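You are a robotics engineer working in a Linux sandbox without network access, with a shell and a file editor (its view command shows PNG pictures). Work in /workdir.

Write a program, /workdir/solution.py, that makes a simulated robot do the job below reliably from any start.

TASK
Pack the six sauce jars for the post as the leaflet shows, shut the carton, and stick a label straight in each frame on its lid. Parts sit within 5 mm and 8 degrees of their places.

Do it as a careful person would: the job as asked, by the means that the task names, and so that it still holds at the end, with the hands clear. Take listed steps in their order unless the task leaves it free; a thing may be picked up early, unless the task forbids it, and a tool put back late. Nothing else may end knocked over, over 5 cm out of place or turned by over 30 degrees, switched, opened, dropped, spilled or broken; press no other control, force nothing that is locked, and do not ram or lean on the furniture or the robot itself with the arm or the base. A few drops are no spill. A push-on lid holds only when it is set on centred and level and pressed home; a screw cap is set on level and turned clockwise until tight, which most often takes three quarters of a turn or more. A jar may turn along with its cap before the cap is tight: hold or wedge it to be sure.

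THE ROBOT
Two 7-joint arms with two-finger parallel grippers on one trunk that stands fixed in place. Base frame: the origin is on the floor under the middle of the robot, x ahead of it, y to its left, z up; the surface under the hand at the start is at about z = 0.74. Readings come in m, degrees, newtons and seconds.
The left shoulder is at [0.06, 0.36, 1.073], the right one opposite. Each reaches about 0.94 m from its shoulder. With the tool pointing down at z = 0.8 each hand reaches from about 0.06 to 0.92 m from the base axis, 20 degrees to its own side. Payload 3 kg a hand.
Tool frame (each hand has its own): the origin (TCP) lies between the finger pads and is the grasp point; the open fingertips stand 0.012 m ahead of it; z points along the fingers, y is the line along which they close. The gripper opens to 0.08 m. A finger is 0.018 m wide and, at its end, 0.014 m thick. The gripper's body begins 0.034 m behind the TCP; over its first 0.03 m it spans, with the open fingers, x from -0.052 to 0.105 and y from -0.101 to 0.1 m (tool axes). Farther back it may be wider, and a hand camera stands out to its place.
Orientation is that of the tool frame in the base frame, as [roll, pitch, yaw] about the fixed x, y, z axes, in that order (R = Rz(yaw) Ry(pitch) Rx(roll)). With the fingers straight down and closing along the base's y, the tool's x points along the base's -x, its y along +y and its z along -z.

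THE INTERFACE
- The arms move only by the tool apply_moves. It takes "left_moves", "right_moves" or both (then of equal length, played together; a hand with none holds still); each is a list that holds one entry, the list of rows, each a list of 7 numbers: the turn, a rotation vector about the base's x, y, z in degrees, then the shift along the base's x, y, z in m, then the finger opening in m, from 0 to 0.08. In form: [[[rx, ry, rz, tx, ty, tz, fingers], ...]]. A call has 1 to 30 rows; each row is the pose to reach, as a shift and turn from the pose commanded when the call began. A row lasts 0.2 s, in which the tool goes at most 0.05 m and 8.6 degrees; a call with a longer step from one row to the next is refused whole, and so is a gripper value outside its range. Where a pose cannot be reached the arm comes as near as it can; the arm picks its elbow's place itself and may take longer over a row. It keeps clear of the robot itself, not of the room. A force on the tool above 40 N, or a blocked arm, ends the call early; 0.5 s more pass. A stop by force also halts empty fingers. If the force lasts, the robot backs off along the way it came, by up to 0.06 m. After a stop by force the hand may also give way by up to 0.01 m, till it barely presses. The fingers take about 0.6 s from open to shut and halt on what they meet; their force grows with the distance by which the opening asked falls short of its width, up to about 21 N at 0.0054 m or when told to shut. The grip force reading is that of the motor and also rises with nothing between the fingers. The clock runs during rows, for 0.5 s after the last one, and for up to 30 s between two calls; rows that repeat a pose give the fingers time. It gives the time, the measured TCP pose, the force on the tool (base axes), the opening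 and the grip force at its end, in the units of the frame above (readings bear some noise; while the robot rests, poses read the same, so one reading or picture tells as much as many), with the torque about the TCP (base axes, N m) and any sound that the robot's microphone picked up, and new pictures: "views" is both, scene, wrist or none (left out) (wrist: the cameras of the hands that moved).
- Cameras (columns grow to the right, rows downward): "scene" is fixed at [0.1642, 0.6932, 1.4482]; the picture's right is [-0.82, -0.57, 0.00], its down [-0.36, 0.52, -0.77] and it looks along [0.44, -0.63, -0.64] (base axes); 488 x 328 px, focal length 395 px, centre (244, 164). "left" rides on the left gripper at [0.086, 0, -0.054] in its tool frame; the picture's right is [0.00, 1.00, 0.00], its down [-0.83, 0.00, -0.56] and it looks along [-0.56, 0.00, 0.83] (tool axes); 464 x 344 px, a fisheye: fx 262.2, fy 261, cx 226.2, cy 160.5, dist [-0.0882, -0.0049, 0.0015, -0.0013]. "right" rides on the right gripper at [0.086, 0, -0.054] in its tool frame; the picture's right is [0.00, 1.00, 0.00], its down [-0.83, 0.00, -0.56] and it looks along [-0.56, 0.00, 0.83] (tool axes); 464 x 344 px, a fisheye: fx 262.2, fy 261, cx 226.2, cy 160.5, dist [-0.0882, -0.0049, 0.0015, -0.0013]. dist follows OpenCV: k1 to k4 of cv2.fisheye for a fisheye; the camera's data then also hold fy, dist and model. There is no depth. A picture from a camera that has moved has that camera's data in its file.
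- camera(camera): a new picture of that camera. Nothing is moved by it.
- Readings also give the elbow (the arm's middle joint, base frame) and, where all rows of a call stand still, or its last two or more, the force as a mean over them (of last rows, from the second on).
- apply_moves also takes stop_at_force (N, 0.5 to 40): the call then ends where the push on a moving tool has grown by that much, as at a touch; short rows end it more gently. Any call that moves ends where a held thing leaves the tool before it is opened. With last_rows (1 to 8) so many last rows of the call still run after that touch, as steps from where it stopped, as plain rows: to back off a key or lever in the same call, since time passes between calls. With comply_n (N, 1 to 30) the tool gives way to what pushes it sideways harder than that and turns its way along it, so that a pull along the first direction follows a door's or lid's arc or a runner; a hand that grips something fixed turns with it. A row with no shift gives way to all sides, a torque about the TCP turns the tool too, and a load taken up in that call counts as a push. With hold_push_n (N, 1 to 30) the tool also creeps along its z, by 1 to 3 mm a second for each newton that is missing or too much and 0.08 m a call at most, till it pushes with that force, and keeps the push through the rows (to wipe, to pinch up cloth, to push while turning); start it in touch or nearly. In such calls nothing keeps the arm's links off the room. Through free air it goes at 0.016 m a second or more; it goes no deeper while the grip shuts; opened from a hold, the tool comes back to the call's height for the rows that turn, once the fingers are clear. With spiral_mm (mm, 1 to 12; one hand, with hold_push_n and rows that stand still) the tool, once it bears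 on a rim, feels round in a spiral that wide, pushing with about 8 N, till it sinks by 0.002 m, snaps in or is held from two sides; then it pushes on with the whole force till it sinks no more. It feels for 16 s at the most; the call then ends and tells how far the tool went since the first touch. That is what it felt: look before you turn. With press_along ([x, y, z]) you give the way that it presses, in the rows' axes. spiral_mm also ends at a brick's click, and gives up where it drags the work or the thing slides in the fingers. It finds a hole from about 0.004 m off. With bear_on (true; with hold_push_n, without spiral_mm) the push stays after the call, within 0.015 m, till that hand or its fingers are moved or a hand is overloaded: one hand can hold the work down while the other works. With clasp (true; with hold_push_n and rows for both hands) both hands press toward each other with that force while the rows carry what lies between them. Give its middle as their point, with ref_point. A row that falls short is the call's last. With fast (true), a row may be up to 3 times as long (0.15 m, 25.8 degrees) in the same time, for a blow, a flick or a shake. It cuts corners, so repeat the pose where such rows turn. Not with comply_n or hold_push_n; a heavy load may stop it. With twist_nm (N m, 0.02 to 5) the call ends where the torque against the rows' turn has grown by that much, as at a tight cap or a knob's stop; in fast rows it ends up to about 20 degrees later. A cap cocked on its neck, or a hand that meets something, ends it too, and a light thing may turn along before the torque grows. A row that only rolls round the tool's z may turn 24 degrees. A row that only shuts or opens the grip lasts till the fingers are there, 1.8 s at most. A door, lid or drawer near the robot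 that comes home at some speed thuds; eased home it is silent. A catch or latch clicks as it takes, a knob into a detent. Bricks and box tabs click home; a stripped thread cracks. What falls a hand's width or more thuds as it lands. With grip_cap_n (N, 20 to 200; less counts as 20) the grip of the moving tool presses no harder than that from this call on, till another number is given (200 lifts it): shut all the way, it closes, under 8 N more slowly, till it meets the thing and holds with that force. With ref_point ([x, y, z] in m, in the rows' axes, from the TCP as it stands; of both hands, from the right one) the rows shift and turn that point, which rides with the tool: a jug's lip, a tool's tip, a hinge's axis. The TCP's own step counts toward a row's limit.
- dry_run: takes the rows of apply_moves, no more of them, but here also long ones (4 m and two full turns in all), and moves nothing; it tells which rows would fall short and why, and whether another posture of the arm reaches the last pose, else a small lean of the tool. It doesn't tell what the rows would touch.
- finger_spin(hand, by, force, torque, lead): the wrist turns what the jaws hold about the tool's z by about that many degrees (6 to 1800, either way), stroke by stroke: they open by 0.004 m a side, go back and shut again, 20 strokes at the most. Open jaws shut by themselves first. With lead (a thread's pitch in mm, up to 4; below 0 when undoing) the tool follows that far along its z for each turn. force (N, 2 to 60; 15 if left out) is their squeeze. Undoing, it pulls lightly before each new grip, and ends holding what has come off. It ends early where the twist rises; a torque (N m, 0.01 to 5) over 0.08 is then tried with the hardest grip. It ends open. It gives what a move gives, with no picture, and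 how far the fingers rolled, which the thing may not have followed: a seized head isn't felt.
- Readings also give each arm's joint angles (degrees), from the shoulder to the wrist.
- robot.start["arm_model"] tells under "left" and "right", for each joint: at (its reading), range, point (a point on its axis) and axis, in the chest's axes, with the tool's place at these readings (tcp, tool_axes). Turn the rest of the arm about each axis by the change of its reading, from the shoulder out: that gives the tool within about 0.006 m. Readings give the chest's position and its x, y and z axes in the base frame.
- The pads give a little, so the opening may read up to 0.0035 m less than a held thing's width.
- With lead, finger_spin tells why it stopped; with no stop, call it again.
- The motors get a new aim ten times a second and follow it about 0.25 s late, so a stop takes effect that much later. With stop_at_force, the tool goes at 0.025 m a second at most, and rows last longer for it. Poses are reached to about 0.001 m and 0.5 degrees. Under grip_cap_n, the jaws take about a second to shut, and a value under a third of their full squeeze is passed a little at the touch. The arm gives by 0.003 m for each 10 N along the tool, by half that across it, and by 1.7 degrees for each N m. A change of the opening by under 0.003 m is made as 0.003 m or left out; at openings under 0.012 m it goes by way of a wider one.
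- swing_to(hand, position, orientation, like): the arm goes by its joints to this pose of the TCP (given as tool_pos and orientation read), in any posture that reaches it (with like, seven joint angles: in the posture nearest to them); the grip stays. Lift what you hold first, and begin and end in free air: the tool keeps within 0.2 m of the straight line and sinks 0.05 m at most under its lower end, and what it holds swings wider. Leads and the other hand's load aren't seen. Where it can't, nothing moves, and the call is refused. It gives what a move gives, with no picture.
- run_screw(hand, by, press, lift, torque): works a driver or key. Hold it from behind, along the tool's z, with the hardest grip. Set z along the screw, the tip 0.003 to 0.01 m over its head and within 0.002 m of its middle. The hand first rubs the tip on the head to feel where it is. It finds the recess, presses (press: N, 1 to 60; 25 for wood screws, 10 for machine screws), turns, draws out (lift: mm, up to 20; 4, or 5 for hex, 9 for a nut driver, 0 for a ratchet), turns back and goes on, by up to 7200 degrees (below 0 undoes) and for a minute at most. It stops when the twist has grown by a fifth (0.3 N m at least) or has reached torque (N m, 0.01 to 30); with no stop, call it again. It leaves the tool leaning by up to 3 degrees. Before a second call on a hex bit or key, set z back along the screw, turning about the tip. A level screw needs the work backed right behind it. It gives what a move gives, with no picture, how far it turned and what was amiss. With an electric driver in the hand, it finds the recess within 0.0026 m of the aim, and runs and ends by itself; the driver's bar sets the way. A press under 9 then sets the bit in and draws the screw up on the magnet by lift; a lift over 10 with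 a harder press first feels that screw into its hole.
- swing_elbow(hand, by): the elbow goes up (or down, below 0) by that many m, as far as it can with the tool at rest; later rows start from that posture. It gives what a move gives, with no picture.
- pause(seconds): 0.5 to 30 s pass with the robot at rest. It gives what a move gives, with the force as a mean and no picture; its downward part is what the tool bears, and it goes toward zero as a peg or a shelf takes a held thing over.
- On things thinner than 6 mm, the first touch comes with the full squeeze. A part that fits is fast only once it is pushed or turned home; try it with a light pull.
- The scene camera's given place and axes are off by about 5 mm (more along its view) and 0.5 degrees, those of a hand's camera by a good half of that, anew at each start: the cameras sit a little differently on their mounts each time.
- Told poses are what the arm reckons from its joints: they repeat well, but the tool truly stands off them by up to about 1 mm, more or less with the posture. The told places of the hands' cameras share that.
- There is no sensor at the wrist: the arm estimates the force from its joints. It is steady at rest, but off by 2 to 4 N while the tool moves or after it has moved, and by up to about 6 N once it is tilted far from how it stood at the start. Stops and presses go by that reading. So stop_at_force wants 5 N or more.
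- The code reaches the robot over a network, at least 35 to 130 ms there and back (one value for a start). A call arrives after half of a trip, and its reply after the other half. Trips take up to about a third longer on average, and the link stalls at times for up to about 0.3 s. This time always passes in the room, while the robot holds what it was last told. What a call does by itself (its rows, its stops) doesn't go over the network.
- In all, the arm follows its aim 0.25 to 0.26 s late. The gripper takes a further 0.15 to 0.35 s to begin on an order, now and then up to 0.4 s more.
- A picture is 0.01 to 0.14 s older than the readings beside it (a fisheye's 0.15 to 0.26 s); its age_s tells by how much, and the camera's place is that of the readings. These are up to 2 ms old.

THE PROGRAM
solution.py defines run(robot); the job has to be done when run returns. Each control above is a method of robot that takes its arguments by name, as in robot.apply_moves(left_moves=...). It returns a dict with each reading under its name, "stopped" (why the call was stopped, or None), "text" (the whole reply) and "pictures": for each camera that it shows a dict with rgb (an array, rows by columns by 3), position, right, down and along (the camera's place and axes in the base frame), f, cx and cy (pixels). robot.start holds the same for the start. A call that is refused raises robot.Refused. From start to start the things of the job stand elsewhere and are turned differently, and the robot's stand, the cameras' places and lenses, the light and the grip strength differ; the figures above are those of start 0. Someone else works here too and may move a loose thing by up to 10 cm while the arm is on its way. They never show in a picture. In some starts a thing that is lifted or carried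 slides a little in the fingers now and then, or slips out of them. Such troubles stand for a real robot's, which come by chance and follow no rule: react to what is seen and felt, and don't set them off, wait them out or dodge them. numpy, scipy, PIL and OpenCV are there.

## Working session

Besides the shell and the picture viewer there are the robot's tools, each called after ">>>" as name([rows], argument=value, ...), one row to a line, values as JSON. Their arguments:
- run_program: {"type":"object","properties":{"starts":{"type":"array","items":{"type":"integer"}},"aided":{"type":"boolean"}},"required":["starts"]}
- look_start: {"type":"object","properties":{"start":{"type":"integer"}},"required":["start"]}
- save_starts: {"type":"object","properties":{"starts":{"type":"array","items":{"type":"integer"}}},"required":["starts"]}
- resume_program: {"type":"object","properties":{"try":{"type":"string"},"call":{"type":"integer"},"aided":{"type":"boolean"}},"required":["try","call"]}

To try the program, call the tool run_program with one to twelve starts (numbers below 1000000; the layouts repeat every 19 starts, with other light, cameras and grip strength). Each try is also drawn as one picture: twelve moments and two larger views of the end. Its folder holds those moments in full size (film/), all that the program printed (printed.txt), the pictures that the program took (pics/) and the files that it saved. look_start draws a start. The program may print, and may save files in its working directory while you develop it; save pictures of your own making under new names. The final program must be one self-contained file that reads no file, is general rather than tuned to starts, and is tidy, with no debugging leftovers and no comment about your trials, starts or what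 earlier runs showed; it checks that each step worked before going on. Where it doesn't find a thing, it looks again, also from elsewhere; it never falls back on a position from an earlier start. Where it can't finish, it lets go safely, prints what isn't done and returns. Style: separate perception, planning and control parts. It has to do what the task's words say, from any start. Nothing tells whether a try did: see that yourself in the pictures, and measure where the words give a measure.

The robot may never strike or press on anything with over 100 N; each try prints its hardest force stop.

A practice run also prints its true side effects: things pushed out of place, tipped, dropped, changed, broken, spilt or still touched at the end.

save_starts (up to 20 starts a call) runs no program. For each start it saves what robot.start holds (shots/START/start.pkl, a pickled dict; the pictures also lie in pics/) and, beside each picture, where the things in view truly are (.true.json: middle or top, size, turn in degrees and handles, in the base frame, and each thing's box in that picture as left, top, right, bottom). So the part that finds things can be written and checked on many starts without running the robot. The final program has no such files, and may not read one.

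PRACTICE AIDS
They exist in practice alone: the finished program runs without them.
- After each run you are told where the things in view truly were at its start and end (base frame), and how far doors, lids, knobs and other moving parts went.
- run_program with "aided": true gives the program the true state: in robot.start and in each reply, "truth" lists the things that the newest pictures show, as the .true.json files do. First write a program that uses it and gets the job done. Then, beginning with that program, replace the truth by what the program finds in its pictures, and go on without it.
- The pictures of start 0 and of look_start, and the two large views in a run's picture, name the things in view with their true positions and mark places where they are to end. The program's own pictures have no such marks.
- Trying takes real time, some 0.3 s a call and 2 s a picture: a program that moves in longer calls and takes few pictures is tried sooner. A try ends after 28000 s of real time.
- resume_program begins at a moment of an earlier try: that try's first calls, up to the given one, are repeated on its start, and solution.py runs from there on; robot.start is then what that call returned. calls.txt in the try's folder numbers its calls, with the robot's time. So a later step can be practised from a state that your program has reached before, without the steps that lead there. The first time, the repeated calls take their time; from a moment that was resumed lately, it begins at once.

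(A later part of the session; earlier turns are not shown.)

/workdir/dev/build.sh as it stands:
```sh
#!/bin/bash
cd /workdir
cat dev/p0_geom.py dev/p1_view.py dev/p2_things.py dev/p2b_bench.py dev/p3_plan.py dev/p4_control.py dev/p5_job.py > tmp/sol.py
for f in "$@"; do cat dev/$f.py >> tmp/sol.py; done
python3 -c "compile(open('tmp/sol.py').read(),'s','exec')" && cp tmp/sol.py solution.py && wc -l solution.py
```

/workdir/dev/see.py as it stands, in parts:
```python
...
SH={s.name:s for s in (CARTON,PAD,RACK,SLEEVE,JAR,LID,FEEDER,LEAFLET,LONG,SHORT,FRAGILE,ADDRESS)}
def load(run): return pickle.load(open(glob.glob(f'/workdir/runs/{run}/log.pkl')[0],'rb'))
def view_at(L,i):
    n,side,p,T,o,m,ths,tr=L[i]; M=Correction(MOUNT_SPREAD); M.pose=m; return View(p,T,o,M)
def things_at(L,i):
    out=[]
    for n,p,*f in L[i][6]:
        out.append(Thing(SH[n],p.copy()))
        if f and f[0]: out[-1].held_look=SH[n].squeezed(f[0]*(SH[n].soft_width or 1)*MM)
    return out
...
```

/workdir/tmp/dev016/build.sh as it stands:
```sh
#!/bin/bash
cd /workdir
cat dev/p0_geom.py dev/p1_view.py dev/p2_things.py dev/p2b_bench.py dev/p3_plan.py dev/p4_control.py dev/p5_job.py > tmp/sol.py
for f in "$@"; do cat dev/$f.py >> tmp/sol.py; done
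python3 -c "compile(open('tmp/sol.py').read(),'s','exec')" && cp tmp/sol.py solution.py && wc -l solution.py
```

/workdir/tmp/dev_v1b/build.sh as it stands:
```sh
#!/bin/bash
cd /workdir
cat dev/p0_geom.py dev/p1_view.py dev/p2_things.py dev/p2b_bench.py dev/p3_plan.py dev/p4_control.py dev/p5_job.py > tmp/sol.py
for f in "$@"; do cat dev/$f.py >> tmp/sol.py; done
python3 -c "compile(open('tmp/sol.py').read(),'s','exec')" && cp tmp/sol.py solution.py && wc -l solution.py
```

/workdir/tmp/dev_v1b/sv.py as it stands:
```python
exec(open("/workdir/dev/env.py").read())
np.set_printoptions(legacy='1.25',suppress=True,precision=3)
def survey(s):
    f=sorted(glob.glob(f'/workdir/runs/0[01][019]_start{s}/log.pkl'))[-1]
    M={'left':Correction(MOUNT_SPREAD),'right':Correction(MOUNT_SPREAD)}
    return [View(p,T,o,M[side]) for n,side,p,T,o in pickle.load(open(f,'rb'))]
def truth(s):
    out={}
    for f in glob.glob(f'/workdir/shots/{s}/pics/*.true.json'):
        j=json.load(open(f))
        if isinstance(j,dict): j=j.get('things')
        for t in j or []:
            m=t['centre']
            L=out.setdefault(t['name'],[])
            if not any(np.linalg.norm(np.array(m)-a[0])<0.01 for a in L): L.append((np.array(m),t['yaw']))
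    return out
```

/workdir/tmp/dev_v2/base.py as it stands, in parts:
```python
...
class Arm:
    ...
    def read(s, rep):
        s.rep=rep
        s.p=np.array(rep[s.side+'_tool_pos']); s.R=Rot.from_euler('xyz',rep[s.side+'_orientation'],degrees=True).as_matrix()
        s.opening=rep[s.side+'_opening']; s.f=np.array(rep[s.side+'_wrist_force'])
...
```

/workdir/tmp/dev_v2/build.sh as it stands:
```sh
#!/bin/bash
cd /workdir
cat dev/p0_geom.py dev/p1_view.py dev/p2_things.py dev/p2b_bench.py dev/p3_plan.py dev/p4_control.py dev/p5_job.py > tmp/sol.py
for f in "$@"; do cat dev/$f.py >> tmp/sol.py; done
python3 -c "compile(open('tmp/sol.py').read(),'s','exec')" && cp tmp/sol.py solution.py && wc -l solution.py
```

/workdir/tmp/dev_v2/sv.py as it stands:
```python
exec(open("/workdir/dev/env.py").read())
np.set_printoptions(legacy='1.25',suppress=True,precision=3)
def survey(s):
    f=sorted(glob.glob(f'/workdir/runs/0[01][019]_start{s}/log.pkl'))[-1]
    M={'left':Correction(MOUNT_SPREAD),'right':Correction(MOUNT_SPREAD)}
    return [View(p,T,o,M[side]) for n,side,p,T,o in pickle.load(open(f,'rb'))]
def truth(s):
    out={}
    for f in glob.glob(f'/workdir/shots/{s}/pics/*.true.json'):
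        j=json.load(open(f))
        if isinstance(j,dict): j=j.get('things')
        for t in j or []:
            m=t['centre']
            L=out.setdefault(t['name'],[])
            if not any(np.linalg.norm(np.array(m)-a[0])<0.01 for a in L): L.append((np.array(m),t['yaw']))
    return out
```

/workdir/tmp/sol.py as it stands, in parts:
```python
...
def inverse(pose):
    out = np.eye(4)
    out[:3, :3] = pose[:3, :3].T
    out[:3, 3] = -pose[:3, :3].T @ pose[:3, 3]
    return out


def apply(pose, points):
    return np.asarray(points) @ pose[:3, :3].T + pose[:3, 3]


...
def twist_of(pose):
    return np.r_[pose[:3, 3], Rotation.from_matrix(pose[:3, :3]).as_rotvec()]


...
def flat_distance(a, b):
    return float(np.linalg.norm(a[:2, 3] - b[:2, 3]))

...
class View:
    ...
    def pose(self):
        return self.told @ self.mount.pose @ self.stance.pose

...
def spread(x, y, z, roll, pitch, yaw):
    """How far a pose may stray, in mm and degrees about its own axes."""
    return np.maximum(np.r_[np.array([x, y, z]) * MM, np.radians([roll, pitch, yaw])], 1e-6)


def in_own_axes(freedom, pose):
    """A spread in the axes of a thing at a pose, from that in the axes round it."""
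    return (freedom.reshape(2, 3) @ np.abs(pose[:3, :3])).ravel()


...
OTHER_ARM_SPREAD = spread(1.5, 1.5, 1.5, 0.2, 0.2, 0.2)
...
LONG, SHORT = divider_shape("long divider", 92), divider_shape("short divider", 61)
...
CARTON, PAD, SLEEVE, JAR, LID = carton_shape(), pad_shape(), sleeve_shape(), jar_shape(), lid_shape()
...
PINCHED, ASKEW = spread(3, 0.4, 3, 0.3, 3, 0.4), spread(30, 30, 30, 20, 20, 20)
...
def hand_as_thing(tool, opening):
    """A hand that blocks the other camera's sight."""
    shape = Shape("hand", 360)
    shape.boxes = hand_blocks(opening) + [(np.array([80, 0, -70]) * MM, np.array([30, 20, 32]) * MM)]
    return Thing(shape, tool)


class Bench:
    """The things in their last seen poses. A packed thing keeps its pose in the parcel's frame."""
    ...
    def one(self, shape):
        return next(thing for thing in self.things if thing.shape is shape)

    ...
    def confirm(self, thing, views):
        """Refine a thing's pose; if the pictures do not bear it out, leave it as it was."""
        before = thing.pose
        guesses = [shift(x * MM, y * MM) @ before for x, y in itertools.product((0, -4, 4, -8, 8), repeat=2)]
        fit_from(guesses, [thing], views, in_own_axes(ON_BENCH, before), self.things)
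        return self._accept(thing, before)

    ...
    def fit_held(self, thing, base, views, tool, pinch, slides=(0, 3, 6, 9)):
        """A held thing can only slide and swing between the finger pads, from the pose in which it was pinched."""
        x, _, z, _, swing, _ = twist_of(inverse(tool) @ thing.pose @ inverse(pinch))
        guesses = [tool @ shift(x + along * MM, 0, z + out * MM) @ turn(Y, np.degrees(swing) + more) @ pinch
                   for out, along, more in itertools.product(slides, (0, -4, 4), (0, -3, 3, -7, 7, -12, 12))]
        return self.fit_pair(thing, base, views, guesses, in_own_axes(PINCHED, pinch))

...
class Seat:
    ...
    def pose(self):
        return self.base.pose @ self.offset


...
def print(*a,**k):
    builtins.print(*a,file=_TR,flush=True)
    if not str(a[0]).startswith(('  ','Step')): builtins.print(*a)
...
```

```bash
cd /workdir && cat dev/env.py | head -30; cat > dev/th.py <<'EOF'
# replay of held fits: all attempts
exec(open('dev/see.py').read().split("if __name__")[0])
def cases(run, shapes):
    L=load(run); pinch=None; last=None
    for i,e in enumerate(L):
        held=[k for k,t in enumerate(e[6]) if len(t)>2 and t[2]]
        if not held: pinch=None; continue
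        if not e[0].startswith('views<locate_parcel<aim'): continue
        ths=things_at(L,i); th=ths[held[0]]
        if pinch is None: pinch=inverse(e[3])@th.pose
        if th.shape not in shapes: continue
        views=[view_at(L,i)]; tr=e[7] or []
        if i+1<len(L) and L[i+1][0].startswith('watch'):
            v=view_at(L,i+1); v.stance.freedom=OTHER_ARM_SPREAD; v.in_the_way=[hand_as_thing(e[3],e[4])]; views.append(v); tr=(L[i+1][7] or [])+tr
        name={'lid':'carton lid'}.get(th.shape.name,th.shape.name)
        c=[np.array(t['centre']) for t in tr if t['name']==name and 'centre' in t]
        mid=apply(th.pose,[0,0,{'lid':0.051}.get(th.shape.name,th.shape.height/2)])
        true=min(c,key=lambda p:np.linalg.norm(p-mid)) if c else None
        yield i,ths,th,views,e[3],pinch,true
def bench_of(ths):
    b=Bench(); b.things=ths; b.parcel=b.one(CARTON); return b
if sys.argv[0].endswith('th.py'):
  for run in sys.argv[1:]:
    for i,ths,th,views,tool,pinch,true in cases(run,(LONG,SHORT)):
        b=bench_of(ths); b.confirm(b.parcel,views)
        fit0=fit; out=[]
        def fit(things,*a,**k):
            fit0(things,*a,**k); t=things[0]; s=twist_of(inverse(tool)@t.pose@inverse(pinch))
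            err=np.linalg.norm(true-t.middle)*1000 if true is not None else np.nan
            out.append(f'm{t.merit:5.1f} {t.support:.2f}/{t.marks_seen} x{s[0]*1000:.1f} z{s[2]*1000:.1f} sw{np.degrees(s[4]):.1f} err{err:.1f}')
        b.fit_held(th,b.parcel,views,tool,pinch); fit=fit0
        print(run,i,th.shape.name[0],' | '.join(out),flush=True)
EOF
python3 dev/th.py 051_start210 040_start100 040_start107 046_start138 046_start147 047_start153 047_start161 047_start169
```

```text
import os
for _n in ('p0_geom','p1_view','p2_things','p2b_bench','p3_plan','p4_control','p5_job','tools'):
    _f=f'/workdir/dev/{_n}.py'
    if os.path.exists(_f): exec(compile(open(_f).read(),_f,'exec'))
051_start210 22 l m 23.7 0.50/121 x-0.2 z2.8 sw1.5 err2.4 | m 70.4 0.88/122 x0.4 z0.9 sw4.2 err1.0 | m 71.4 0.89/122 x0.5 z0.9 sw4.2 err0.9 | m 72.4 0.89/122 x0.5 z0.8 sw4.2 err0.8
051_start210 24 l m 39.9 0.71/97 x-0.1 z1.6 sw3.8 err1.8 | m 35.9 0.61/117 x-1.0 z9.0 sw-0.0 err6.2 | m 40.6 0.64/118 x3.7 z9.9 sw-0.6 err5.9 | m 35.9 0.61/117 x-2.3 z8.3 sw0.2 err6.6
051_start210 30 s m 33.9 0.81/67 x0.4 z-0.9 sw0.8 err1.3 | m 30.9 0.76/67 x1.7 z-1.1 sw0.7 err1.8 | m 33.6 0.79/68 x-1.7 z-0.3 sw0.9 err2.3 | m 33.2 0.80/66 x-2.0 z-1.1 sw0.4 err3.0
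051_start210 32 s m 25.9 0.75/57 x-0.7 z0.2 sw-0.2 err1.1 | m 27.3 0.76/59 x-0.7 z0.3 sw-1.0 err1.6 | m 24.5 0.68/65 x-2.8 z1.5 sw0.4 err3.2 | m 26.1 0.71/63 x-2.4 z1.8 sw0.9 err2.8
051_start210 34 s m 31.7 0.82/61 x-1.0 z0.7 sw-0.5 err1.4 | m 30.3 0.81/59 x-0.9 z2.0 sw0.5 err2.0 | m 31.7 0.82/61 x-0.8 z0.8 sw-0.7 err1.5 | m 32.7 0.84/61 x-2.1 z1.1 sw-0.1 err2.3
051_start210 40 s m 29.6 0.68/78 x0.5 z0.3 sw-0.7 err1.1 | m 35.6 0.76/78 x1.1 z0.3 sw-0.6 err0.6 | m 31.2 0.71/76 x1.0 z0.3 sw-0.8 err0.8 | m 30.1 0.66/83 x-6.7 z0.4 sw-0.8 err8.2
051_start210 42 s m 17.1 0.57/63 x-1.4 z-0.1 sw1.0 err2.7 | m 25.1 0.60/83 x1.1 z5.2 sw-13.3 err11.4 | m 28.1 0.64/83 x0.8 z4.8 sw-13.5 err11.2 | m 26.1 0.61/83 x-2.3 z3.6 sw-13.7 err11.9
051_start210 44 s m 22.8 0.66/64 x2.3 z3.3 sw-12.9 err9.4 | m 30.6 0.61/98 x2.6 z12.1 sw-28.5 err25.1 | m 31.0 0.61/100 x1.0 z14.8 sw-25.3 err26.7 | m 30.3 0.61/99 x-2.2 z14.6 sw-27.4 err28.7
051_start210 46 s m 22.2 0.59/76 x3.6 z12.5 sw-28.6 err25.2 | m 40.4 0.70/102 x-1.0 z24.1 sw-43.3 err43.7 | m 33.1 0.62/103 x-1.5 z21.9 sw-41.8 err41.3 | m 33.8 0.66/94 x-1.3 z17.1 sw-41.3 err36.7
040_start100 22 l m 25.3 0.73/59 x0.0 z0.7 sw-4.5 errnan | m 32.2 0.88/56 x0.9 z2.3 sw-8.6 errnan | m 29.2 0.82/56 x0.7 z1.8 sw-7.9 errnan | m 34.2 0.91/56 x1.2 z3.3 sw-11.2 errnan
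040_start100 24 l m 33.4 0.94/52 x1.6 z2.8 sw-9.6 errnan
040_start100 26 l m 33.5 0.91/55 x1.1 z1.7 sw-9.0 errnan
040_start100 32 s m 51.2 0.83/96 x-1.0 z-0.3 sw3.0 errnan | m 60.9 0.93/97 x-1.3 z-0.1 sw4.2 errnan | m 56.9 0.89/97 x-1.3 z-0.0 sw3.7 errnan | m 61.0 0.91/100 x-1.3 z-0.2 sw4.7 errnan
040_start100 34 s m 42.1 0.88/73 x-0.8 z-0.5 sw5.1 errnan | m 47.7 0.97/71 x-0.8 z-0.8 sw5.5 errnan | m 44.1 0.90/73 x-0.5 z0.2 sw4.6 errnan | m 34.2 0.66/96 x-1.0 z5.2 sw11.3 errnan
040_start100 40 s m 59.8 0.94/94 x-1.0 z-1.1 sw0.3 errnan
040_start100 42 s m 44.9 0.88/77 x-0.9 z-1.1 sw1.2 errnan
040_start107 25 l m 62.9 0.89/107 x-0.9 z-0.5 sw0.3 errnan
040_start107 27 l m 62.1 0.90/103 x0.2 z0.1 sw-0.5 errnan
040_start107 33 s m 50.1 0.84/93 x-0.5 z-0.3 sw2.8 errnan | m 50.1 0.84/93 x-0.5 z-0.3 sw2.9 errnan | m 29.2 0.60/96 x0.1 z5.3 sw-2.6 errnan | m 57.2 0.90/96 x0.9 z0.0 sw2.6 errnan
040_start107 35 s m 46.1 0.93/73 x0.3 z-0.3 sw3.3 errnan
040_start107 41 s m 45.0 0.86/80 x-0.4 z-0.1 sw0.4 errnan | m 46.7 0.88/81 x-0.5 z0.3 sw1.1 errnan | m 44.7 0.85/81 x-0.2 z1.1 sw2.0 errnan | m 45.5 0.84/85 x-3.2 z0.7 sw0.8 errnan
040_start107 43 s m 39.5 0.83/75 x0.5 z-0.4 sw1.1 errnan | m 39.5 0.83/75 x0.5 z-0.0 sw1.4 errnan | m 40.2 0.83/76 x0.4 z0.9 sw2.2 errnan | m 43.2 0.87/76 x0.2 z0.3 sw2.0 errnan
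046_start138 22 l m 30.2 0.84/56 x-0.7 z-0.6 sw0.0 err0.9 | m 30.2 0.84/56 x-0.6 z-0.4 sw-0.9 err1.1 | m 30.2 0.84/56 x-0.6 z-0.4 sw-0.5 err0.8 | m 30.2 0.84/56 x-0.5 z0.0 sw-1.3 err1.5
046_start138 24 l m 31.2 0.86/56 x-0.8 z-0.8 sw-0.2 err0.9 | m 30.2 0.84/56 x-0.5 z0.7 sw-2.0 err3.1 | m 32.2 0.88/56 x-0.6 z0.1 sw-1.3 err2.0 | m 34.2 0.91/56 x-0.6 z0.0 sw-0.9 err1.4
046_start138 30 s m 56.9 0.89/97 x0.5 z-0.3 sw0.1 err0.4
046_start138 32 s m 46.0 0.96/70 x0.9 z-0.9 sw0.5 err0.9
046_start138 38 s m 55.5 0.88/95 x0.3 z0.3 sw5.0 err0.7
046_start138 40 s m 46.0 0.81/90 x-0.7 z0.7 sw5.1 err0.6 | m 39.3 0.74/89 x2.8 z1.0 sw4.8 err3.7 | m 38.3 0.73/89 x2.8 z0.9 sw5.0 err3.7 | m 39.0 0.73/90 x1.9 z1.0 sw4.9 err2.9
046_start147 22 l m 33.6 0.79/68 x-2.7 z-0.5 sw-0.7 err1.5 | m 35.3 0.81/69 x-3.9 z-0.7 sw-1.1 err2.8 | m 38.1 0.82/73 x-6.8 z0.2 sw-0.5 err5.6 | m 32.3 0.77/69 x-5.0 z-0.8 sw-0.9 err3.8
046_start147 24 l m 41.0 0.98/60 x-1.3 z-0.2 sw-0.8 err0.8
046_start147 30 s m 58.4 0.93/92 x0.3 z-0.4 sw0.5 err0.8
046_start147 32 s m 54.2 0.93/86 x0.9 z-0.8 sw0.5 err1.1
046_start147 38 s m 43.3 0.85/79 x0.2 z-0.6 sw-0.4 err1.1 | m 43.3 0.85/79 x0.1 z-0.2 sw-0.1 err0.9 | m 44.3 0.86/79 x0.1 z-0.0 sw-0.0 err0.9 | m 43.3 0.85/79 x0.2 z-0.4 sw-0.4 err1.0
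046_start147 40 s m 45.6 0.88/78 x-0.2 z-0.8 sw-0.3 err1.2
047_start153 22 l m 73.3 0.92/119 x-0.4 z0.6 sw0.1 err0.6
047_start153 24 l m 42.5 0.75/95 x-0.5 z0.3 sw0.0 err0.6 | m 28.1 0.55/113 x2.7 z10.6 sw-4.4 err6.7 | m 36.2 0.59/126 x0.7 z9.8 sw12.3 err20.6 | m 43.2 0.64/126 x-0.9 z6.6 sw13.1 err17.7
047_start153 30 s m 42.7 0.90/71 x0.2 z-0.9 sw0.5 err1.5
047_start153 32 s m 31.6 0.84/58 x-0.1 z0.2 sw-0.2 err0.4 | m 34.0 0.87/60 x-0.6 z0.8 sw-1.0 err1.6 | m 30.9 0.70/77 x-0.4 z8.1 sw-3.7 err10.0 | m 28.0 0.65/80 x2.1 z4.7 sw-10.6 err9.8
047_start153 38 s m 36.4 0.74/82 x-3.7 z0.8 sw0.4 err3.0 | m 35.4 0.73/82 x-6.3 z-0.2 sw-0.2 err5.6 | m 31.4 0.68/82 x-4.5 z7.5 sw5.6 err5.7 | m 25.2 0.63/76 x-5.8 z-0.9 sw3.8 err4.9
047_start153 40 s m 30.7 0.73/71 x-3.3 z-0.7 sw-0.1 err2.1 | m 35.7 0.80/71 x-3.9 z-1.0 sw-1.1 err2.8 | m 28.6 0.72/68 x-2.5 z-0.4 sw-0.2 err1.2 | m 26.4 0.62/82 x-3.4 z10.0 sw-3.7 err12.3
047_start161 24 l m 55.1 0.83/103 x-0.1 z-0.1 sw-0.3 err1.0 | m 57.1 0.85/103 x-0.3 z0.2 sw-0.5 err1.2 | m 56.1 0.84/103 x-0.2 z0.1 sw-0.4 err1.1 | m 58.1 0.86/103 x-0.1 z-0.0 sw-0.2 err1.0
047_start161 26 l m 47.8 0.76/104 x0.5 z-0.5 sw-0.2 err0.8 | m 44.8 0.73/104 x0.4 z-0.3 sw-0.5 err0.9 | m 37.8 0.66/104 x1.8 z1.0 sw-1.8 err0.6 | m 44.8 0.73/104 x0.4 z-0.3 sw-0.4 err1.0
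047_start161 33 s m 39.8 0.84/74 x0.2 z-1.4 sw0.2 err1.3 | m 42.8 0.88/74 x0.2 z-1.3 sw0.6 err1.4 | m 41.8 0.86/74 x0.1 z-1.0 sw0.6 err1.2 | m 39.8 0.84/74 x0.3 z-0.7 sw1.4 err1.2
047_start161 35 s m 32.7 0.76/71 x1.3 z-4.9 sw-2.7 err3.2 | m 32.4 0.75/72 x-0.5 z0.7 sw4.5 err1.3 | m 29.7 0.72/71 x1.1 z-3.9 sw-2.2 err2.5 | m 36.0 0.81/70 x-0.7 z0.2 sw5.4 err2.2
047_start161 37 s m 32.7 0.76/71 x2.2 z-8.0 sw-5.2 err5.3 | m 38.5 0.81/75 x0.7 z-2.8 sw-0.5 err2.5 | m 30.4 0.72/72 x1.6 z-5.5 sw-3.8 err3.5 | m 39.5 0.83/75 x0.7 z-2.1 sw-0.8 err1.7
047_start161 43 s m 33.0 0.71/80 x0.6 z-0.4 sw0.4 err0.9 | m 36.7 0.75/81 x0.4 z0.0 sw0.8 err0.7 | m 36.0 0.75/80 x0.6 z-0.2 sw0.8 err0.9 | m 39.7 0.79/81 x0.4 z0.9 sw1.6 err0.7
047_start161 45 s m 41.2 0.84/76 x0.3 z0.2 sw1.9 err1.2 | m 38.2 0.80/76 x0.3 z0.5 sw2.3 err1.1 | m 37.2 0.79/76 x0.4 z0.3 sw2.3 err1.2 | m 33.2 0.74/76 x0.2 z1.5 sw3.0 err0.7
047_start169 26 l m 51.1 0.80/103 x-0.5 z0.8 sw-0.4 err0.9 | m 47.4 0.76/102 x-0.3 z1.8 sw-1.2 err1.2 | m 57.6 0.83/108 x-2.7 z0.0 sw-0.2 err2.2 | m 43.0 0.73/100 x-0.3 z2.0 sw-1.4 err1.3
047_start169 28 l m 43.0 0.73/100 x-3.1 z-0.1 sw-0.7 err3.0 | m 46.5 0.74/105 x-4.8 z-1.3 sw-0.4 err4.8 | m 42.2 0.70/106 x-5.6 z-1.3 sw-1.0 err5.8 | m 47.7 0.73/111 x-5.6 z-0.7 sw-0.0 err5.2
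047_start169 34 s m 60.9 0.93/97 x-1.9 z0.4 sw0.4 err1.9
047_start169 36 s m 45.2 0.89/76 x-1.2 z-0.1 sw0.7 err1.7
047_start169 42 s m 52.6 0.97/78 x0.3 z0.2 sw0.1 err1.1
047_start169 44 s m 45.2 0.89/76 x0.1 z0.2 sw-0.4 err0.8
```

```bash
cd /workdir && cat > dev/th2.py <<'EOF'
# dump all attempts of held fits, with truth
exec(open('dev/th.py').read().split("if sys.argv[0]")[0])
res=[]
shapes={'d':(LONG,SHORT),'o':(PAD,SLEEVE,JAR,LID)}[sys.argv[2]]
for run in sys.argv[3:]:
  try:
    for i,ths,th,views,tool,pinch,true in cases(run,shapes):
        if true is None: continue
        b=bench_of(ths); b.confirm(b.parcel,views)
        fit0=fit; out=[]; start=th.pose
        def fit(things,*a,**k):
            fit0(things,*a,**k); t=things[0]
            out.append((t.pose,t.support,t.marks_seen,np.linalg.norm(true-t.middle)*1000))
        base=b.parcel if th.shape is not JAR else min((t for t in ths if t.shape is SLEEVE),key=lambda t:flat_distance(t.pose,th.pose))
        home=base.pose
        b.fit_held(th,base,views,tool,pinch)
        n=len(out); th.pose=tool@pinch; base.pose=home
        fit([th,base],views,[in_own_axes(PINCHED,pinch),spread(3,3,0,0,0,2)],b.things); fit=fit0
        res.append((run,i,th.shape.name,start,tool,pinch,out[:n],out[n]))
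  except Exception as e: print(run,repr(e))
  pickle.dump(res,open(sys.argv[1],'wb'))
EOF
for r in runs/*/trace.txt; do if grep -q "slide .* divider" $r && grep -q "TRUE-est" $r; then basename $(dirname $r); fi; done > tmp/runs_d.txt; wc -l tmp/runs_d.txt; tr '\n' ' ' < tmp/runs_d.txt
(OMP_NUM_THREADS=1 nohup python3 dev/th2.py tmp/hd.pkl d $(tac tmp/runs_d.txt) > tmp/hd.txt 2>&1 &) ; dev/build.sh tail
```

```text
41 tmp/runs_d.txt
018_start13 018_start16 018_start2 018_start8 021_start22 021_start23 021_start25 021_start35 032_start47 032_start48 032_start49 032_start50 032_start52 032_start53 037_start38 037_start43 037_start45 037_start52 037_start55 037_start56 046_start133 046_start135 046_start136 046_start138 046_start139 046_start141 046_start143 046_start145 046_start147 046_start150 047_start152 047_start153 047_start155 047_start157 047_start159 047_start161 047_start163 047_start165 047_start167 047_start169 051_start210 2150 solution.py
```

>>> run_program(starts=[222,214,216], aided=true)

```text
start 222: the program ran to its end; ended at 1113 s after 511 calls; force stops 2, the hardest at 40 N; side effects: none; picture: runs/052_start222/film.png
truly, at the start (base frame, m): jar carton middle [0.626, 0.053, 0.763], turned -95.0 degrees; foam pad middle [0.428, 0.075, 0.745], turned -100.0 degrees; long divider middle [0.44, 0.285, 0.764], turned -100.0 degrees; short divider middle [0.399, 0.292, 0.764], turned -100.0 degrees; short divider middle [0.357, 0.299, 0.764], turned -100.0 degrees; net sleeve middle [0.375, -0.087, 0.764], turned 94.0 degrees; sauce jar middle [0.548, -0.115, 0.775], turned -140.0 degrees; net sleeve middle [0.36, -0.169, 0.764], turned -153.0 degrees; sauce jar middle [0.547, -0.196, 0.775], turned -117.0 degrees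; net sleeve middle [0.368, -0.28, 0.764], turned 124.0 degrees; sauce jar middle [0.585, -0.269, 0.775], turned 169.0 degrees; net sleeve middle [0.465, -0.11, 0.764], turned -8.0 degrees; sauce jar middle [0.661, -0.098, 0.775], turned -65.0 degrees; net sleeve middle [0.454, -0.197, 0.764], turned 155.0 degrees; sauce jar middle [0.695, -0.218, 0.775], turned -77.0 degrees; net sleeve middle [0.713, -0.292, 0.764], turned 6.0 degrees
truly, at the end (base frame, m): jar carton middle [0.629, 0.049, 0.763], turned -94.0 degrees; carton lid middle [0.628, 0.048, 0.815], turned 86.0 degrees; address label middle [0.633, 0.104, 0.831], turned -94.0 degrees; fragile label middle [0.624, -0.005, 0.831], turned -94.0 degrees; blue label roll middle [0.443, 0.543, 0.76], turned -10.0 degrees; spool middle [0.443, 0.633, 0.78], turned -90.0 degrees; red label roll middle [0.533, 0.543, 0.76], turned -90.0 degrees; spool middle [0.533, 0.633, 0.78], turned -90.0 degrees; clip disc middle [0.366, 0.665, 0.748], turned 90.0 degrees; spool block middle [0.533, 0.633, 0.747], turned -90.0 degrees; yellow label roll middle [0.623, 0.543, 0.76], turned -50.0 degrees; divider stand middle [0.399, 0.292, 0.749], turned -100.0 degrees; spool middle [0.623, 0.633, 0.78], turned -90.0 degrees
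Setback: the long divider is no longer under the hand.
The parcel is packed, shut and labelled.
cpu 186.771418344

start 214: the program ran to its end; ended at 1044 s after 465 calls; force stops 0; side effects: none; picture: runs/052_start214/film.png
truly, at the start (base frame, m): jar carton middle [0.56, 0.106, 0.763], turned -89.0 degrees; foam pad middle [0.403, 0.077, 0.745], turned -95.0 degrees; long divider middle [0.385, 0.38, 0.764], turned -90.0 degrees; short divider middle [0.343, 0.38, 0.764], turned -90.0 degrees; short divider middle [0.301, 0.38, 0.764], turned -90.0 degrees; net sleeve middle [0.29, -0.066, 0.764], turned 90.0 degrees; sauce jar middle [0.538, -0.063, 0.775], turned -95.0 degrees; net sleeve middle [0.315, -0.142, 0.764], turned 88.0 degrees; sauce jar middle [0.496, -0.188, 0.775], turned -88.0 degrees; net sleeve middle [0.259, -0.228, 0.764], turned -28.0 degrees; sauce jar middle [0.486, -0.266, 0.775], turned -64.0 degrees; net sleeve middle [0.407, -0.224, 0.764], turned -82.0 degrees; sauce jar middle [0.618, -0.051, 0.775], turned -83.0 degrees; net sleeve middle [0.405, -0.124, 0.764], turned 136.0 degrees; sauce jar middle [0.59, -0.17, 0.775], turned 97.0 degrees; net sleeve middle [0.672, -0.235, 0.764], turned 52.0 degrees
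truly, at the end (base frame, m): jar carton middle [0.559, 0.103, 0.763], turned -88.0 degrees; carton lid middle [0.559, 0.103, 0.815], turned -88.0 degrees; address label middle [0.557, 0.159, 0.831], turned -88.0 degrees; fragile label middle [0.562, 0.049, 0.831], turned -88.0 degrees; blue label roll middle [0.393, 0.593, 0.76], turned -10.0 degrees; divider stand middle [0.344, 0.38, 0.749], turned -90.0 degrees; spool middle [0.393, 0.683, 0.78], turned -90.0 degrees; spool block middle [0.483, 0.683, 0.747], turned -90.0 degrees; clip disc middle [0.316, 0.715, 0.748], turned 90.0 degrees; label feeder middle [0.719, 0.448, 0.782], turned -117.0 degrees
The parcel is packed, shut and labelled.
cpu 182.613654732

start 216: the program ran to its end; ended at 1144 s after 494 calls; force stops 0; side effects: none; picture: runs/052_start216/film.png
truly, at the start (base frame, m): jar carton middle [0.564, 0.152, 0.763], turned -84.0 degrees; foam pad middle [0.314, 0.192, 0.745], turned -92.0 degrees; long divider middle [0.411, 0.351, 0.764], turned -97.0 degrees; short divider middle [0.369, 0.357, 0.764], turned -97.0 degrees; short divider middle [0.328, 0.362, 0.764], turned -97.0 degrees; net sleeve middle [0.314, 0.042, 0.764], turned -61.0 degrees; sauce jar middle [0.506, -0.004, 0.775], turned -159.0 degrees; net sleeve middle [0.323, -0.081, 0.764], turned 141.0 degrees; sauce jar middle [0.522, -0.127, 0.775], turned 150.0 degrees; net sleeve middle [0.31, -0.232, 0.764], turned 132.0 degrees; sauce jar middle [0.475, -0.206, 0.775], turned -93.0 degrees; net sleeve middle [0.422, 0.022, 0.764], turned 127.0 degrees; sauce jar middle [0.586, -0.013, 0.775], turned -83.0 degrees; net sleeve middle [0.412, -0.095, 0.764], turned -30.0 degrees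; sauce jar middle [0.604, -0.114, 0.775], turned -103.0 degrees; net sleeve middle [0.398, -0.188, 0.764], turned 167.0 degrees
truly, at the end (base frame, m): jar carton middle [0.567, 0.149, 0.763], turned -83.0 degrees; carton lid middle [0.569, 0.148, 0.815], turned -83.0 degrees; address label middle [0.563, 0.203, 0.831], turned -83.0 degrees; fragile label middle [0.577, 0.094, 0.831], turned -83.0 degrees; blue label roll middle [0.393, 0.643, 0.76], turned -10.0 degrees; divider stand middle [0.372, 0.356, 0.749], turned -97.0 degrees; spool middle [0.393, 0.733, 0.78], turned -90.0 degrees; label feeder middle [0.786, 0.468, 0.782], turned -90.0 degrees
Setback: the sauce jar slipped out of the fingers.
Setback: the sauce jar does not go in.
The parcel is packed, shut and labelled.
cpu 217.247636293
```

```bash
cd /workdir && cp tmp/final_v2.py solution.py; cat tmp/hd.txt; pgrep -f th2.py; grep -n -E "stopped in|force" runs/052_start222/trace.txt | grep -v "as much as was asked" | cut -c1-600; n=$(grep -n -m1 -E "40 N|above|too high" runs/052_start222/trace.txt | cut -d: -f1); echo $n; grep -n "out of reach" runs/052_start2*/trace.txt | cut -c1-500
```

```text
409:  #220 t435.9 r shut<pick<fetch n2 [453.9 -198.1 786.4 | -180.0 -0.1 -134.8] e[0.4, -0.3, 1.3] F[-0.2, -0.5, 2.3] op0.0316 gf33.8 el[-94, -33, 127, 144, 63, 30, -67] ['stopped in row 2 (right hand): the force on the tool passed its limit at 40 N (the readings are from after the stop); the commanded pose is now the measured one']
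444:  #238 t479.6 r shut<pick<fetch n2 [359.8 -170.2 786.1 | 179.6 -0.3 -134.9] e[-0.3, -0.2, 1.3] F[0.3, 0.5, -0.3] op0.0398 gf30.6 el[-84, -22, 130, 156, 64, 19, -58] ['stopped in row 1 (right hand): the force on the tool passed its limit at 40 N (the readings are from after the stop); the commanded pose is now the measured one']
409
```

```bash
cd /workdir && (OMP_NUM_THREADS=1 nohup python3 dev/th2.py tmp/ho.pkl o 052_start216 052_start222 052_start214 047_start153 047_start161 046_start138 046_start147 > tmp/ho.txt 2>&1 &) ; cat > dev/th3.py <<'EOF'
exec(open('dev/see.py').read().split("if __name__")[0])
R=[r for f in sys.argv[1:] for r in pickle.load(open(f,'rb'))]
R=[r for r in R if not (r[0]=='051_start210' and r[1]>42)]
print(len(R),len({r[0] for r in R}))
def disp(name,a,b):
    h=SH[name].hull; return np.linalg.norm(apply(a,h)-apply(b,h),axis=1).max()*1000
def ev(label,score):
    errs=[]
    for run,i,name,start,tool,pinch,out,pin in R:
        sc=[score(name,start,out[0],o,k) for k,o in enumerate(out)]
        errs.append(out[int(np.argmax(sc))][3])
    e=np.array(errs); print(f'{label:40s} mean {e.mean():.2f} p90 {np.percentile(e,90):.1f} n>2.5 {(e>2.5).sum()} n>4 {(e>4).sum()} max {e.max():.1f}',[(R[k][0][-7:],R[k][1],round(e[k],1)) for k in np.argsort(-e)[:3]])
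ev('first only',lambda n,s,f,o,k:-k)
ev('oracle',lambda n,s,f,o,k:-o[3])
for c in (0.3,0.5,0.65):
  for b in (0,5):
    for p in (0,0.3,0.6,1.0):
        ev(f'chance {c} bonus {b} pen {p}',lambda n,s,f,o,k:o[2]*(o[1]-c)+b*(k==0)-p*disp(n,s,o[0]))
for b in (0,0.04):
  for p in (0,0.003,0.006,0.01):
    ev(f'support bonus {b} pen {p}',lambda n,s,f,o,k:o[1]+b*(k==0)-p*disp(n,s,o[0]))
EOF
python3 dev/th3.py tmp/hd.pkl
```

```text
260 41
first only                               mean 1.16 p90 1.8 n>2.5 10 n>4 4 max 5.4 [('tart165', 32, 5.4), ('tart161', 37, 5.3), ('_start8', 45, 5.3)]
oracle                                   mean 1.03 p90 1.6 n>2.5 6 n>4 1 max 5.3 [('_start8', 45, 5.3), ('start52', 33, 3.2), ('tart169', 28, 3.0)]
chance 0.3 bonus 0 pen 0                 mean 1.47 p90 1.9 n>2.5 15 n>4 10 max 24.7 [('_start8', 45, 24.7), ('tart153', 24, 17.7), ('_start8', 47, 15.7)]
chance 0.3 bonus 0 pen 0.3               mean 1.25 p90 1.9 n>2.5 11 n>4 6 max 15.7 [('_start8', 47, 15.7), ('tart210', 42, 11.2), ('tart147', 22, 5.6)]
chance 0.3 bonus 0 pen 0.6               mean 1.15 p90 1.8 n>2.5 9 n>4 3 max 5.6 [('tart147', 22, 5.6), ('_start8', 45, 5.3), ('tart169', 28, 5.2)]
chance 0.3 bonus 0 pen 1.0               mean 1.15 p90 1.8 n>2.5 9 n>4 3 max 5.6 [('tart147', 22, 5.6), ('_start8', 45, 5.3), ('tart169', 28, 5.2)]
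chance 0.3 bonus 5 pen 0                 mean 1.19 p90 1.7 n>2.5 9 n>4 3 max 15.7 [('_start8', 47, 15.7), ('tart210', 42, 11.2), ('_start8', 45, 5.3)]
chance 0.3 bonus 5 pen 0.3               mean 1.11 p90 1.7 n>2.5 8 n>4 1 max 5.3 [('_start8', 45, 5.3), ('start52', 33, 3.5), ('tart161', 35, 3.2)]
chance 0.3 bonus 5 pen 0.6               mean 1.11 p90 1.7 n>2.5 8 n>4 1 max 5.3 [('_start8', 45, 5.3), ('start52', 33, 3.5), ('tart161', 35, 3.2)]
chance 0.3 bonus 5 pen 1.0               mean 1.10 p90 1.7 n>2.5 8 n>4 1 max 5.3 [('_start8', 45, 5.3), ('start52', 33, 3.5), ('tart161', 35, 3.2)]
chance 0.5 bonus 0 pen 0                 mean 1.26 p90 1.9 n>2.5 11 n>4 6 max 15.7 [('_start8', 47, 15.7), ('tart210', 42, 11.2), ('tart141', 42, 7.1)]
chance 0.5 bonus 0 pen 0.3               mean 1.19 p90 1.8 n>2.5 9 n>4 4 max 11.2 [('tart210', 42, 11.2), ('tart147', 22, 5.6), ('_start8', 45, 5.3)]
chance 0.5 bonus 0 pen 0.6               mean 1.15 p90 1.8 n>2.5 9 n>4 3 max 5.6 [('tart147', 22, 5.6), ('_start8', 45, 5.3), ('tart169', 28, 4.8)]
chance 0.5 bonus 0 pen 1.0               mean 1.14 p90 1.8 n>2.5 9 n>4 2 max 5.3 [('_start8', 45, 5.3), ('tart169', 28, 4.8), ('start52', 33, 3.2)]
chance 0.5 bonus 5 pen 0                 mean 1.14 p90 1.7 n>2.5 9 n>4 2 max 11.2 [('tart210', 42, 11.2), ('_start8', 45, 5.3), ('start52', 33, 3.5)]
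chance 0.5 bonus 5 pen 0.3               mean 1.10 p90 1.7 n>2.5 8 n>4 1 max 5.3 [('_start8', 45, 5.3), ('start52', 33, 3.5), ('tart161', 35, 3.2)]
chance 0.5 bonus 5 pen 0.6               mean 1.10 p90 1.7 n>2.5 8 n>4 1 max 5.3 [('_start8', 45, 5.3), ('start52', 33, 3.5), ('tart161', 35, 3.2)]
chance 0.5 bonus 5 pen 1.0               mean 1.10 p90 1.7 n>2.5 8 n>4 1 max 5.3 [('_start8', 45, 5.3), ('start52', 33, 3.5), ('tart161', 35, 3.2)]
chance 0.65 bonus 0 pen 0                mean 1.24 p90 1.8 n>2.5 10 n>4 5 max 15.7 [('_start8', 47, 15.7), ('tart210', 42, 11.2), ('tart147', 22, 5.6)]
chance 0.65 bonus 0 pen 0.3              mean 1.15 p90 1.8 n>2.5 9 n>4 3 max 5.6 [('tart147', 22, 5.6), ('_start8', 45, 5.3), ('tart169', 28, 4.8)]
chance 0.65 bonus 0 pen 0.6              mean 1.13 p90 1.8 n>2.5 9 n>4 2 max 5.3 [('_start8', 45, 5.3), ('tart169', 28, 4.8), ('start52', 33, 3.2)]
chance 0.65 bonus 0 pen 1.0              mean 1.13 p90 1.8 n>2.5 8 n>4 2 max 5.3 [('_start8', 45, 5.3), ('tart169', 28, 4.8), ('start52', 33, 3.2)]
chance 0.65 bonus 5 pen 0                mean 1.10 p90 1.7 n>2.5 9 n>4 1 max 5.3 [('_start8', 45, 5.3), ('start52', 33, 3.5), ('tart161', 35, 3.2)]
chance 0.65 bonus 5 pen 0.3              mean 1.10 p90 1.7 n>2.5 8 n>4 1 max 5.3 [('_start8', 45, 5.3), ('start52', 33, 3.5), ('tart161', 35, 3.2)]
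chance 0.65 bonus 5 pen 0.6              mean 1.10 p90 1.7 n>2.5 8 n>4 1 max 5.3 [('_start8', 45, 5.3), ('start52', 33, 3.5), ('tart161', 35, 3.2)]
chance 0.65 bonus 5 pen 1.0              mean 1.10 p90 1.7 n>2.5 8 n>4 1 max 5.3 [('_start8', 45, 5.3), ('start52', 33, 3.5), ('tart161', 35, 3.2)]
support bonus 0 pen 0                    mean 1.18 p90 1.8 n>2.5 9 n>4 4 max 11.2 [('tart210', 42, 11.2), ('tart147', 22, 5.6), ('_start8', 45, 5.3)]
support bonus 0 pen 0.003                mean 1.18 p90 1.8 n>2.5 9 n>4 4 max 11.2 [('tart210', 42, 11.2), ('tart147', 22, 5.6), ('_start8', 45, 5.3)]
support bonus 0 pen 0.006                mean 1.14 p90 1.8 n>2.5 9 n>4 2 max 5.3 [('_start8', 45, 5.3), ('tart169', 28, 4.8), ('start52', 33, 3.2)]
support bonus 0 pen 0.01                 mean 1.13 p90 1.8 n>2.5 9 n>4 2 max 5.3 [('_start8', 45, 5.3), ('tart169', 28, 4.8), ('start52', 33, 3.2)]
support bonus 0.04 pen 0                 mean 1.13 p90 1.7 n>2.5 8 n>4 2 max 11.2 [('tart210', 42, 11.2), ('_start8', 45, 5.3), ('start52', 33, 3.5)]
support bonus 0.04 pen 0.003             mean 1.10 p90 1.7 n>2.5 8 n>4 1 max 5.3 [('_start8', 45, 5.3), ('start52', 33, 3.5), ('tart169', 28, 3.0)]
support bonus 0.04 pen 0.006             mean 1.10 p90 1.7 n>2.5 8 n>4 1 max 5.3 [('_start8', 45, 5.3), ('start52', 33, 3.5), ('tart169', 28, 3.0)]
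support bonus 0.04 pen 0.01              mean 1.09 p90 1.7 n>2.5 8 n>4 1 max 5.3 [('_start8', 45, 5.3), ('start52', 33, 3.5), ('tart169', 28, 3.0)]
```

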